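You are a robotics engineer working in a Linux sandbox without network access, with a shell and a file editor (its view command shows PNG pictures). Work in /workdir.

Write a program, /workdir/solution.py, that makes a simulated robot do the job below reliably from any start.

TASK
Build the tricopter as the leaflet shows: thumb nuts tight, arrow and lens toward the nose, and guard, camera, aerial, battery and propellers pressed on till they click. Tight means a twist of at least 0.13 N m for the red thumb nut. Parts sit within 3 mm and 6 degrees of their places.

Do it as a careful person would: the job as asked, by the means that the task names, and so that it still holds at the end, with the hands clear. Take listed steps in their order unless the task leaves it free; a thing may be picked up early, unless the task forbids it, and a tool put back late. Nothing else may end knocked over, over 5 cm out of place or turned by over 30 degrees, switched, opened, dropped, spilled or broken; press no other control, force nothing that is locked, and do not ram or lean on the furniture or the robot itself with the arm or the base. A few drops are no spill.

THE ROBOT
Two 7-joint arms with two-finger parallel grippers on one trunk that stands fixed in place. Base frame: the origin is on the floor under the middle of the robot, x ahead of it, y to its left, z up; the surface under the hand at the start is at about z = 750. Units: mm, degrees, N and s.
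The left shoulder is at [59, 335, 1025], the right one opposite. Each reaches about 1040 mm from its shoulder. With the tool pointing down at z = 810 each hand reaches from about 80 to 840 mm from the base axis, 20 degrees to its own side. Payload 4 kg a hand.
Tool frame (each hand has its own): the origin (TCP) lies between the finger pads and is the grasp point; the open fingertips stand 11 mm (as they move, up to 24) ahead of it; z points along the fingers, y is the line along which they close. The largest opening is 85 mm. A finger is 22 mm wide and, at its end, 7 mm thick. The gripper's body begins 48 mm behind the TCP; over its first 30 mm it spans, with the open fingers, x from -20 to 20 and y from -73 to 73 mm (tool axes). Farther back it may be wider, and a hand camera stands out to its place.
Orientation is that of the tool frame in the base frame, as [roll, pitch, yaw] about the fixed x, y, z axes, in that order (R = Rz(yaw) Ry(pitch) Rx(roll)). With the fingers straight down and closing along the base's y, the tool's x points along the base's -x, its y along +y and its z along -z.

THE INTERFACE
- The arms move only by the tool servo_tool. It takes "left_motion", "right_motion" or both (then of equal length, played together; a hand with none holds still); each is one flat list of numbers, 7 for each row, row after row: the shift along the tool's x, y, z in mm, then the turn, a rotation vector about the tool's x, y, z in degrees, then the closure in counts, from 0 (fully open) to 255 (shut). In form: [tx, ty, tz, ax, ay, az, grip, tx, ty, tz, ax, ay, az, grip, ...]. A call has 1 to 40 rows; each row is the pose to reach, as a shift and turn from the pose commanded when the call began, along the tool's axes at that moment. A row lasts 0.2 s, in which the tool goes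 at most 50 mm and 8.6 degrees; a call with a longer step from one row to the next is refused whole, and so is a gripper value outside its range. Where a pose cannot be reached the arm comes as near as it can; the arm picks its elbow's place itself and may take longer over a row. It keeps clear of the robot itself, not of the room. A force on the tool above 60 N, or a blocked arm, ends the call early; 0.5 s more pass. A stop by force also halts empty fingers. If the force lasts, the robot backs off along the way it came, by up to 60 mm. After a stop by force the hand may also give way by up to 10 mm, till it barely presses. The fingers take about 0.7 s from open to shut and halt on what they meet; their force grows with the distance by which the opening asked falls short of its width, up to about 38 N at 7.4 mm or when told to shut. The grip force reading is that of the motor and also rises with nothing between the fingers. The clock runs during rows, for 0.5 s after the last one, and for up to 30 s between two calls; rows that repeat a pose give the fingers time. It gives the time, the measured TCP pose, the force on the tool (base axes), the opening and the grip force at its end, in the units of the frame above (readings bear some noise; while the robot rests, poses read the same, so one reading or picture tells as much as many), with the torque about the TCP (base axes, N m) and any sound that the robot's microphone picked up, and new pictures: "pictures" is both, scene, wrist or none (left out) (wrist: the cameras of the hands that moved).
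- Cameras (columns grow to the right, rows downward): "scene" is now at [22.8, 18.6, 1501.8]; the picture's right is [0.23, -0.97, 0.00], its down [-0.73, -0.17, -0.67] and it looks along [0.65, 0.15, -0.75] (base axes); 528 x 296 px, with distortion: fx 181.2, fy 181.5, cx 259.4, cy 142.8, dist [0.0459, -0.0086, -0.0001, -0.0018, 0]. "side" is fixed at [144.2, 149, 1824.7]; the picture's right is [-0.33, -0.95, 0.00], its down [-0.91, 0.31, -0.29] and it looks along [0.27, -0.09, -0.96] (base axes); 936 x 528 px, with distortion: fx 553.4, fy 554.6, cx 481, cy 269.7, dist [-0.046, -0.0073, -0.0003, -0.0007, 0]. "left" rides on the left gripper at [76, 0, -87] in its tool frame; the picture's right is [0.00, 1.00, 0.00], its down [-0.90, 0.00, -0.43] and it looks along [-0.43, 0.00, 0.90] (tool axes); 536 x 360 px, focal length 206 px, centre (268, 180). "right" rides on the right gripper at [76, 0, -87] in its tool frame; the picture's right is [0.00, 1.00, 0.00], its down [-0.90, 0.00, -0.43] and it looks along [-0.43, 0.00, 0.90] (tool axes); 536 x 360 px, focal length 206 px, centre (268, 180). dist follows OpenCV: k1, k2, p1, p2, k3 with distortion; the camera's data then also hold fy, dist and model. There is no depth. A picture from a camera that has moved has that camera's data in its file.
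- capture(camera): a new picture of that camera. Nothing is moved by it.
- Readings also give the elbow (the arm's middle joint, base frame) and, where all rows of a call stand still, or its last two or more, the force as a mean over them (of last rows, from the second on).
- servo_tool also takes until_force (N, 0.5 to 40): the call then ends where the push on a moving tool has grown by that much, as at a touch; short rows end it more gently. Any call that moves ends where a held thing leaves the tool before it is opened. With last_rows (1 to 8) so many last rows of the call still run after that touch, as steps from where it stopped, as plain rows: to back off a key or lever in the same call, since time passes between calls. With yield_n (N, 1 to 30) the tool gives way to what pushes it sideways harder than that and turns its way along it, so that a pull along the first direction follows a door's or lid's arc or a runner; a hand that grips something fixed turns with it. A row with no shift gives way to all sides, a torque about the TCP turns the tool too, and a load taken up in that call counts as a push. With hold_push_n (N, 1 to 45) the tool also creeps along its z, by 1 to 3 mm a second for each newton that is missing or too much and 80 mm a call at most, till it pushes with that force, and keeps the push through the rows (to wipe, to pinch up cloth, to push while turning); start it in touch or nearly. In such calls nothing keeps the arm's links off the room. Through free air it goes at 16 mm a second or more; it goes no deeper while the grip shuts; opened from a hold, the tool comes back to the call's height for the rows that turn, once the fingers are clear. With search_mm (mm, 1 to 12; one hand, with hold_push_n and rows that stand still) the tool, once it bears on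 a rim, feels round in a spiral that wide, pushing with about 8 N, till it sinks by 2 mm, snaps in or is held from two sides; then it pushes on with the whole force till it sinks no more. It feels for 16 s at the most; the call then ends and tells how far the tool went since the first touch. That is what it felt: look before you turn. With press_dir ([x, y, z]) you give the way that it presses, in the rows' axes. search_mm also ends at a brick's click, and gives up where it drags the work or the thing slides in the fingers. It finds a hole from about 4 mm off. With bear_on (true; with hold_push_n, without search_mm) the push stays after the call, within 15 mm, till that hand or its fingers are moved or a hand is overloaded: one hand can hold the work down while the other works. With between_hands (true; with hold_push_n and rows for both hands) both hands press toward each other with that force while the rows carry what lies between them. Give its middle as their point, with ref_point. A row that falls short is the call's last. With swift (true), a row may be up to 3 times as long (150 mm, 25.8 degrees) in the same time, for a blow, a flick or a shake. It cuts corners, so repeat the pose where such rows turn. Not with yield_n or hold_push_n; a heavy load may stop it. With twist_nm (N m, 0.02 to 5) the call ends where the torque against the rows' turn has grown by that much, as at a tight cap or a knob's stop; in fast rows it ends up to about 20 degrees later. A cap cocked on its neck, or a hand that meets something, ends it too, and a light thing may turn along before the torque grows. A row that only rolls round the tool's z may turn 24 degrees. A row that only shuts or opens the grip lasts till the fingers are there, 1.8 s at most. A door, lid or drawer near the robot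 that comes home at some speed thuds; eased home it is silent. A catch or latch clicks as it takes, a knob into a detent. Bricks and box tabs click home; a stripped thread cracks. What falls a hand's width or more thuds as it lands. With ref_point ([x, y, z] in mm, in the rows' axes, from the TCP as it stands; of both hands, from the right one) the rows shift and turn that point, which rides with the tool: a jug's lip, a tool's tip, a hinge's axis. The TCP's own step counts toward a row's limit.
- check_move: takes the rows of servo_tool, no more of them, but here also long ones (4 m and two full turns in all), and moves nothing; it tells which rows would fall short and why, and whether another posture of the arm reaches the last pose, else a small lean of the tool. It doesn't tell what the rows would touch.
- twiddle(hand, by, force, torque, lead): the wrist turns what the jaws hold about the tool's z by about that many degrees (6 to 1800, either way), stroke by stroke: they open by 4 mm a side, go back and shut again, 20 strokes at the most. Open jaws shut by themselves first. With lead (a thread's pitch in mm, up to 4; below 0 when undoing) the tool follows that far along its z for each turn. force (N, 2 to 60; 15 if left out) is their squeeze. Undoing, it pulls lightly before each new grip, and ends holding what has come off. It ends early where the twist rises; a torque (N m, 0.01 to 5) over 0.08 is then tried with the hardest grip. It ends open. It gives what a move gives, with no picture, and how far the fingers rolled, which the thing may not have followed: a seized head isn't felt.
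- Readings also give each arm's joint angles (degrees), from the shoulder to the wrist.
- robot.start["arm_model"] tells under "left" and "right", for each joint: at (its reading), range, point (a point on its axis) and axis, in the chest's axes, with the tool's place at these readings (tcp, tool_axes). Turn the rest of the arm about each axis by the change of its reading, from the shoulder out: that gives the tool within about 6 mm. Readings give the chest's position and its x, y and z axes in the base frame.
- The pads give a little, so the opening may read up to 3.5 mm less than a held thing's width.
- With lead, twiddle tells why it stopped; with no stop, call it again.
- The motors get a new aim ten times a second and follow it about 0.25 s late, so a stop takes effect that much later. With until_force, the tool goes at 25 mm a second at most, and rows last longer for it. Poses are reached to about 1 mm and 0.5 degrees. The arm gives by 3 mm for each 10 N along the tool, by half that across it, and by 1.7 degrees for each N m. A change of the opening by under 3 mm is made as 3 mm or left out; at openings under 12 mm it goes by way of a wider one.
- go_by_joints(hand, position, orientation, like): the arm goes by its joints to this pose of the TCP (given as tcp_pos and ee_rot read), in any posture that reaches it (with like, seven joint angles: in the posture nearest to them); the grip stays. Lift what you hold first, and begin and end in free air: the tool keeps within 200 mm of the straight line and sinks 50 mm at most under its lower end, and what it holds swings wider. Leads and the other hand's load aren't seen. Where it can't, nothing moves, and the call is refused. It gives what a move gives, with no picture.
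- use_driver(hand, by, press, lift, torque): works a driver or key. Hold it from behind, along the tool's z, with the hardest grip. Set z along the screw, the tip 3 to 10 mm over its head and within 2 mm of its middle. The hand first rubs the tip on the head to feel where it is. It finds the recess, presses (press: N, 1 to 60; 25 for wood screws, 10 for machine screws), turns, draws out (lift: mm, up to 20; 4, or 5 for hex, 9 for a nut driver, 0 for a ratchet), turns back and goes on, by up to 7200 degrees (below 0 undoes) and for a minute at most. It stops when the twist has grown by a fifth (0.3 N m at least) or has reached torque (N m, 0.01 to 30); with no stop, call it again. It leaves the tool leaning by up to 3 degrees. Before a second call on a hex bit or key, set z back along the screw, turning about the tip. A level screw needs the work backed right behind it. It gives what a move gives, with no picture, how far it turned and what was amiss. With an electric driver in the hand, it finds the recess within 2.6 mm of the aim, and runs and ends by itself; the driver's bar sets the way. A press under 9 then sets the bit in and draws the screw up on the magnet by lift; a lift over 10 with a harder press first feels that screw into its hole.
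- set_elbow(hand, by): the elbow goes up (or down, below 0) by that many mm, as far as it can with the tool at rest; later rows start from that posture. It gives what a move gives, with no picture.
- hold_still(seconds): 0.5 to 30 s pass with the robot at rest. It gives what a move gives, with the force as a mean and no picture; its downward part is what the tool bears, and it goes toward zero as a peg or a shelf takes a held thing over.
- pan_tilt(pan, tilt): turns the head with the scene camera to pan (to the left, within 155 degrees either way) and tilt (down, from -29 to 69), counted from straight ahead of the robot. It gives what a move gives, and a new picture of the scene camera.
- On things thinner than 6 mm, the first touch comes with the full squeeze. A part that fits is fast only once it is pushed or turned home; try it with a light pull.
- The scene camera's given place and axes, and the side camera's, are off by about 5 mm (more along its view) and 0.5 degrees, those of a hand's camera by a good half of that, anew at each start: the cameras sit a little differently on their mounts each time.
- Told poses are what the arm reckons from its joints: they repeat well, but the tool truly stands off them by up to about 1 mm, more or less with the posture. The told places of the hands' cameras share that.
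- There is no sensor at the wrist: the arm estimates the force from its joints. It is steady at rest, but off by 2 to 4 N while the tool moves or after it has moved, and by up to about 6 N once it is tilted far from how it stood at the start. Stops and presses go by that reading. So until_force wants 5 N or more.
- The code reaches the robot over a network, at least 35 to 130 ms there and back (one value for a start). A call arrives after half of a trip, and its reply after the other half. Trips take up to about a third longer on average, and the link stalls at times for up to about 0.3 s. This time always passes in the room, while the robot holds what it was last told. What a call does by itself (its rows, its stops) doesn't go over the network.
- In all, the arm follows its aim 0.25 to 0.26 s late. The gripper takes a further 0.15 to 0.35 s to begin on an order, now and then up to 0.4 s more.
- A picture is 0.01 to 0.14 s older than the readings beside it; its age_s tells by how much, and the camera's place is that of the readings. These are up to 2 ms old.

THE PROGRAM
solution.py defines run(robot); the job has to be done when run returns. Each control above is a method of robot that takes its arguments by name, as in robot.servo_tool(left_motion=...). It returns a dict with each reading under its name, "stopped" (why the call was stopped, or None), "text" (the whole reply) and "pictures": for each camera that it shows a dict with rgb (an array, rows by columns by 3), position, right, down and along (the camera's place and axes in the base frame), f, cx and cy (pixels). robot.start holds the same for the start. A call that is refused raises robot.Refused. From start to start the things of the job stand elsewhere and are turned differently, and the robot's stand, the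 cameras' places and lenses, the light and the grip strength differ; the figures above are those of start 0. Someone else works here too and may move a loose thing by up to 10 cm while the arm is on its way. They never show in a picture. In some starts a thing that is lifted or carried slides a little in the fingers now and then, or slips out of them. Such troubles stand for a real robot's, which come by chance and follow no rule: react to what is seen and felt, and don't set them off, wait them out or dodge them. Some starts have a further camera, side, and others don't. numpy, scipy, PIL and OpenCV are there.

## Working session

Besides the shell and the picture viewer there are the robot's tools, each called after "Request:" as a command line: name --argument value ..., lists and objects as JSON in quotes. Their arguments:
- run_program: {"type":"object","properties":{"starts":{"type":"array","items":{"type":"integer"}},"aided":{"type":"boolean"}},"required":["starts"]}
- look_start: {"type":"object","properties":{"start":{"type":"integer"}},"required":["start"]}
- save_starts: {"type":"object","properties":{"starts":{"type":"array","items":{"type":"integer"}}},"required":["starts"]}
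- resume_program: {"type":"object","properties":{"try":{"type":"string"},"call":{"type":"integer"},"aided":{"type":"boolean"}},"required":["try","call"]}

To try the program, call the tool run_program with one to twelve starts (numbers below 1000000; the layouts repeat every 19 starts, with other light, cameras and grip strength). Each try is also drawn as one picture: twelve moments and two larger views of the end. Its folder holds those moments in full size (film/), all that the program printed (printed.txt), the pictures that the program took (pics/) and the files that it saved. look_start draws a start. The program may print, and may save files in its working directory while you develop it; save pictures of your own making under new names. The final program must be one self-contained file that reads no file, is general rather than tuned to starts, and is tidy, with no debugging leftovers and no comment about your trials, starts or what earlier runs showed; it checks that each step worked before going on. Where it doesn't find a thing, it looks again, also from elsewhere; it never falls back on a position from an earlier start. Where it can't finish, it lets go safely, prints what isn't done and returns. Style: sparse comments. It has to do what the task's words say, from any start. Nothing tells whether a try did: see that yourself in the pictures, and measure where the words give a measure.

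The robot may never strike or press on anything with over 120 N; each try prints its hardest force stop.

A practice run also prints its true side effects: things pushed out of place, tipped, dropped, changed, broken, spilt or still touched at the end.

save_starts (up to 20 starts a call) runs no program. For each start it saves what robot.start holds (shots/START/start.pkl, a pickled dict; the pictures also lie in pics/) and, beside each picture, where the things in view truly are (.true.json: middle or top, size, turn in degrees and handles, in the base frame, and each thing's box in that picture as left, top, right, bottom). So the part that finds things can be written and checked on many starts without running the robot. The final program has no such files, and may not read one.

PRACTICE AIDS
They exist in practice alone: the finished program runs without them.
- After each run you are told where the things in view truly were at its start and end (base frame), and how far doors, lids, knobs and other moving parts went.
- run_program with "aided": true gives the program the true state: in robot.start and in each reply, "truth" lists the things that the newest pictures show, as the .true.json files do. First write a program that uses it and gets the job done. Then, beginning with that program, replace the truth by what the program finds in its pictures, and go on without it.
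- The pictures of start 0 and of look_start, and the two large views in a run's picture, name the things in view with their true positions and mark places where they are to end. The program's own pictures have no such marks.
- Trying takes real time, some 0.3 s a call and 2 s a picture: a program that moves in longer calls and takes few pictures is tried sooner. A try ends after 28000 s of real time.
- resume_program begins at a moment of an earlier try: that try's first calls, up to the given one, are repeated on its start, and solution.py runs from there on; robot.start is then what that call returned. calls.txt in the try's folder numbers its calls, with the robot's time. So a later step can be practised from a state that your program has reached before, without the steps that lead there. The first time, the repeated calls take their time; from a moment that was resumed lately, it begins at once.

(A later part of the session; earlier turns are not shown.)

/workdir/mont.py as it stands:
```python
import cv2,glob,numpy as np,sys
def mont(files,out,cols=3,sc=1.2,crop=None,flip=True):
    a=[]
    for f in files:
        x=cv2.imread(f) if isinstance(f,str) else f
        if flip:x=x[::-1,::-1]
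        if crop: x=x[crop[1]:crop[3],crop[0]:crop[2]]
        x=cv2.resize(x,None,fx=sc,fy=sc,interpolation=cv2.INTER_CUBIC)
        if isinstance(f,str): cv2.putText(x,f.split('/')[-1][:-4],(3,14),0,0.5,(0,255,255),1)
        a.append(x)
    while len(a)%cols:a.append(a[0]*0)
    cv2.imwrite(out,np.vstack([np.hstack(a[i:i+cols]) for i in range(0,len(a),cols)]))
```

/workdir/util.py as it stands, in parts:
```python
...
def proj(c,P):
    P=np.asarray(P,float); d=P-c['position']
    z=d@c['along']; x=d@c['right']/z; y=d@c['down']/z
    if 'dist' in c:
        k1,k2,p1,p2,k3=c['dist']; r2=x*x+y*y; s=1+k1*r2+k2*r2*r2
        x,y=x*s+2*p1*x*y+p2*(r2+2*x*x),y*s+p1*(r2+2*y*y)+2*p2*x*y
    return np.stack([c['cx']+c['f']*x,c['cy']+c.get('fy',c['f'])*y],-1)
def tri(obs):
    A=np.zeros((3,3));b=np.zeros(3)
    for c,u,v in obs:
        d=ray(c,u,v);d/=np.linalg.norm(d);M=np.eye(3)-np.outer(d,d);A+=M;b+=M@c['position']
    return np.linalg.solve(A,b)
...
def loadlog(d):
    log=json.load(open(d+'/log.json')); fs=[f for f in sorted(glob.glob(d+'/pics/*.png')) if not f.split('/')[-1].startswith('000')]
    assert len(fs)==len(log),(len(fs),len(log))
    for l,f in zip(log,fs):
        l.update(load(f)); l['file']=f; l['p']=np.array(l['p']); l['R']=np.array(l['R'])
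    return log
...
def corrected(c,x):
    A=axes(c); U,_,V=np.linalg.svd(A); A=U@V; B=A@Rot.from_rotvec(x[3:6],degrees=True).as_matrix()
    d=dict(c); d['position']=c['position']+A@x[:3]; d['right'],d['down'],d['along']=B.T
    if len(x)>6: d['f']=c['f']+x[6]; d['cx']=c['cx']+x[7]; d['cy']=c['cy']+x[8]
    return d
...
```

View /tmp/a.png

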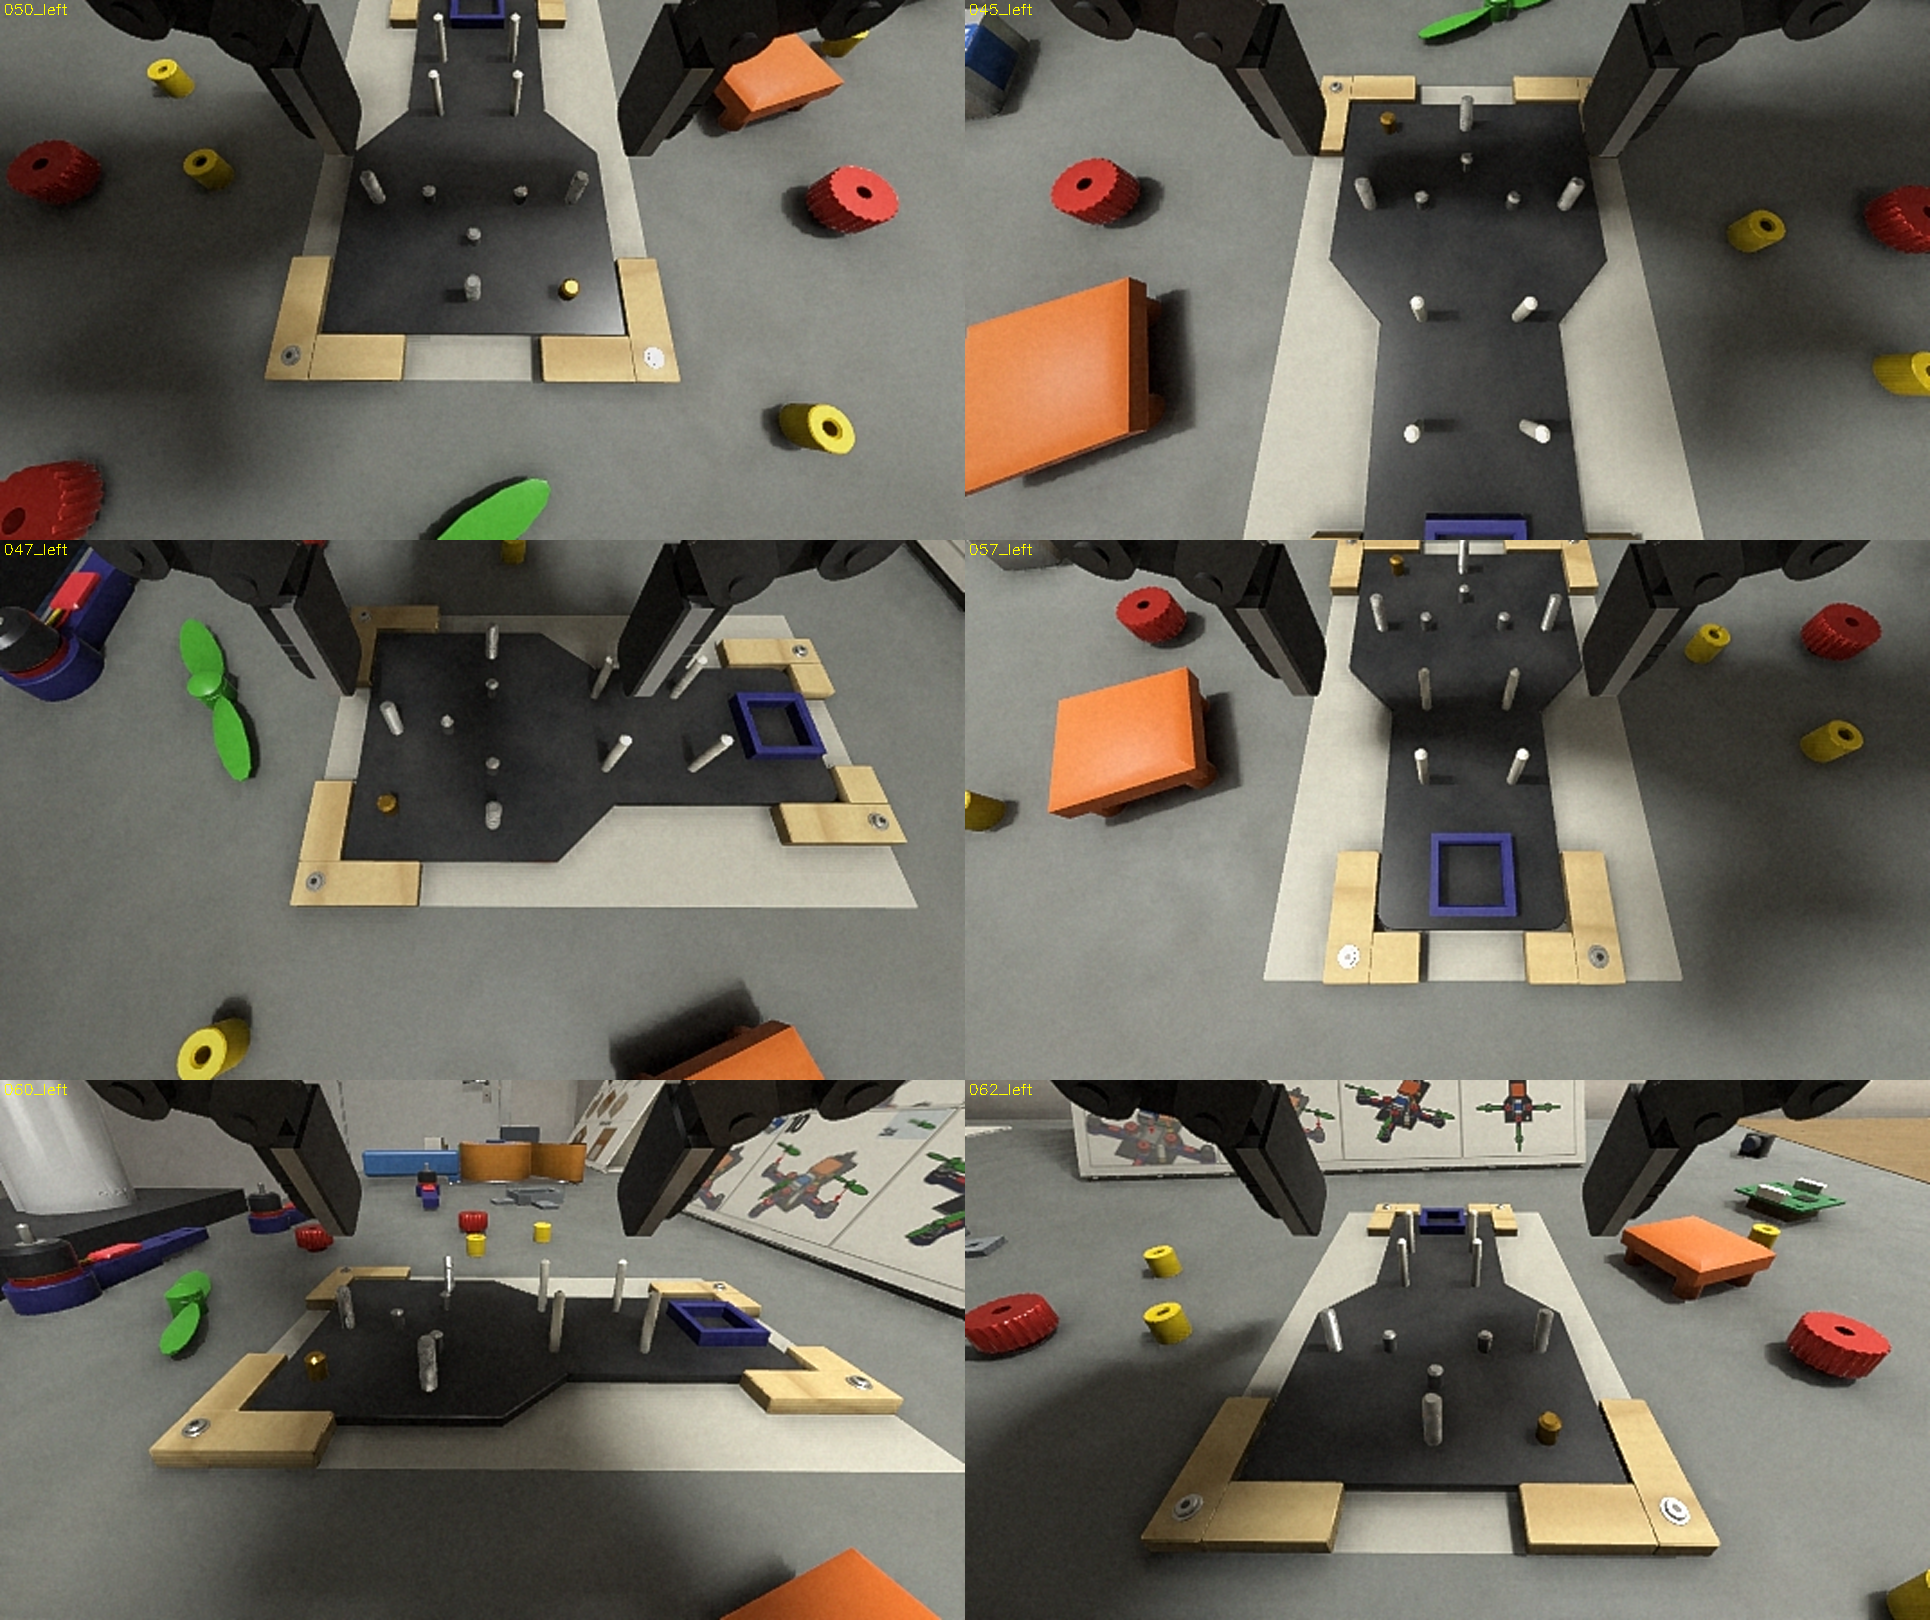

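```bash
cd /workdir; cat > ba1.py <<'E'
from util import *
log=loadlog('runs/004_start0')
V=[l for l in log if l['hand']=='left' and l['tag']=='frame'];V=[V[i] for i in (10,8,9,13,14,15)]
O=[dict(sRL=(290,355),sRR=(653,357),shR=(596,152),nL=(408,112),nR=(545,112),pRL=(434,74),pRR=(518,74),pFL=(438,17),pFR=(516,17),tL=(367,177),tR=(583,178),tB=(472,282),kL=(429,189),kR=(521,190),kB=(474,233),br=(571,287),bRL=(265,378),bRR=(680,380),b1=(404,336),b2=(541,337),b3=(617,258),b4=(656,258)),
dict(sRR=(1336,87),shR=(1330,259),shL=(1607,260),nR=(1380,321),nL=(1560,322),pRR=(1417,302),pRL=(1531,302),pFR=(1411,433),pFL=(1543,433),tR=(1361,183),tL=(1578,183),tB=(1467,101),kR=(1421,196),kL=(1514,196),kB=(1467,158),br=(1387,118),bRR=(1322,76)),
dict(sRR=(314,881),sFR=(878,821),sFL=(800,650),sRL=(364,615),shR=(559,860),nR=(615,805),shL=(540,634),pRR=(626,740),pFR=(728,740),pRL=(608,661),pFL=(702,661),tL=(493,629),tB=(386,707),kR=(492,763),kL=(491,684),kB=(447,719),br=(384,801),shtFR=(918,907),bRR=(291,905),b2=(354,782),b3=(420,861),b4=(418,905),c1=(735,693),c2=(801,693),c3=(826,750),c4=(752,750),f1=(779,803),f2=(791,842),f3=(906,842),f4=(833,767)),
dict(sFR=(1348,957),sFL=(1599,956),shtFR=(1264,979),shtFL=(1682,979),pFR=(1421,754),pFL=(1523,754),pRR=(1425,672),pRL=(1512,672),c4=(1432,833),c1=(1512,833),c3=(1429,916),c2=(1518,916),f1=(1379,852),f2=(1338,852),f3=(1323,982),f4=(1420,932)),
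dict(sRR=(195,1428),sFR=(859,1383),sFL=(720,1287),sRL=(345,1271),pRR=(559,1293),pFR=(654,1293),pRL=(545,1262),pFL=(623,1262),tR=(427,1337),tB=(343,1289),tL=(449,1259),br=(316,1356),shR=(503,1418),nR=(568,1375),bRR=(151,1450),b2=(285,1355),b3=(333,1412),b4=(318,1452),c3=(769,1331),c4=(701,1331),c1=(668,1302),f1=(744,1371),f2=(768,1400),f3=(902,1400)),
dict(sRL=(1187,1506),sRR=(1675,1509),tL=(1327,1311),tR=(1546,1311),tB=(1432,1398),kL=(1389,1332),kR=(1485,1333),kB=(1435,1368),br=(1550,1417),pRL=(1401,1240),pRR=(1478,1240),pFL=(1409,1213),pFR=(1473,1213),bRL=(1142,1539),bRR=(1719,1543),b1=(1344,1484),b2=(1520,1485),b3=(1601,1400),b4=(1644,1400))]
def uv(i,p): return 536-(p[0]-965*(i%2))/1.8-0.0, 300-(p[1]-540*(i//2))/1.8-0.0
names=sorted({k for o in O for k in o if sum(k in q for q in O)>1})
def pts(x):
    C=[corrected(l,x) for l in V];P={};r=[]
    for k in names:
        ob=[(C[i],*uv(i,o[k])) for i,o in enumerate(O) if k in o];P[k]=tri(ob)
        for c,u,v in ob:r+=list(proj(c,P[k])-[u,v])
    return P,np.array(r)
s=least_squares(lambda x:np.r_[pts(x)[1],x[3:]/0.3,x[:3]/3],np.zeros(6),loss='soft_l1')
P,r=pts(s.x);print(s.x.round(2),r.std());np.save('cal0_left.npy',s.x)
o=(P['tL']+P['tR'])/2;d=(P['pFL']+P['pFR'])/2-P['tB'];a=np.arctan2(d[1],d[0]);print(o,np.degrees(a))
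o[2]=750;R=Rot.from_euler('z',a).as_matrix()
for k in names:print(k,(R.T@(P[k]-o)).round(1))
E
python3 ba1.py
```

```text
[ 1.86  0.11  0.44  0.12  0.16 -0.2 ] 0.5229110940223161
[501.7003405   29.91320619 771.41479567] 0.07996872217130176
b1 [-50.8  22.3   4.9]
b2 [-51.1 -22.4   5.8]
b3 [-24.4 -50.8   6.6]
b4 [-23.9 -64.3   6.2]
bRL [-63.7  64.7   5. ]
bRR [-63.8 -64.2   6.6]
br [-36.1 -32.1  12.4]
c1 [94.9 13.6 10.2]
c2 [120.2  13.3  11. ]
c3 [119.7 -12.5  11.3]
c4 [ 94.6 -12.2  10.6]
f1 [100.3 -30.4   6.6]
f2 [ 99.8 -43.9   6. ]
f3 [137.6 -43.8   6.6]
f4 [124.5 -16.3   6.7]
kB [-17.    0.1  12. ]
kL [-0.2 16.8 12.3]
kR [ -0.1 -17.2  12. ]
nL [43.5 30.2  4.4]
nR [ 43.7 -30.2   4.3]
pFL [73.9 16.  27. ]
pFR [ 73.8 -16.1  27.3]
pRL [41.6 15.8 27.1]
pRR [ 41.9 -16.1  27.3]
sFL [131.   37.2   7.5]
sFR [131.1 -37.    7.3]
sRL [-57.5  57.4   7. ]
sRR [-57.3 -57.2   7.1]
shL [21.7 50.1  3.8]
shR [ 22.  -49.8   4.6]
shtFR [137.5 -63.6   1.6]
tB [-37.2  -0.   21.1]
tL [ 0.  37.2 20.9]
tR [ -0.  -37.2  21.9]
```

```bash
cd /workdir; python3 - <<'E'
from util import *
from mont import mont
log=loadlog('runs/004_start0')
V=[l for l in log if l['hand']=='left' and l['tag'].startswith('grip')]
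print([(l['tag'],l['op']) for l in V])
g=lambda l:(255*(l['rgb'][:,:,::-1]/255.)**0.55).astype(np.uint8)
mont([g(V[i]) for i in (0,3,5,6)],'/tmp/a.png',2,1.8,(0,0,536,200))
mont([g(V[0])],'/tmp/b.png',1,6,(0,0,290,170))
a=cv2.imread('/tmp/a.png');b=cv2.imread('/tmp/b.png');b=np.pad(b,((0,0),(0,a.shape[1]-b.shape[1]),(0,0)));cv2.imwrite('/tmp/a.png',np.vstack([b,a]))
E
```

```text
[('grip0', 85.0), ('grip60', 65.1), ('grip110', 48.3), ('grip150', 35.3), ('grip190', 21.3), ('grip220', 11.2), ('grip255', 0.0), ('grip0', 85.0)]
```

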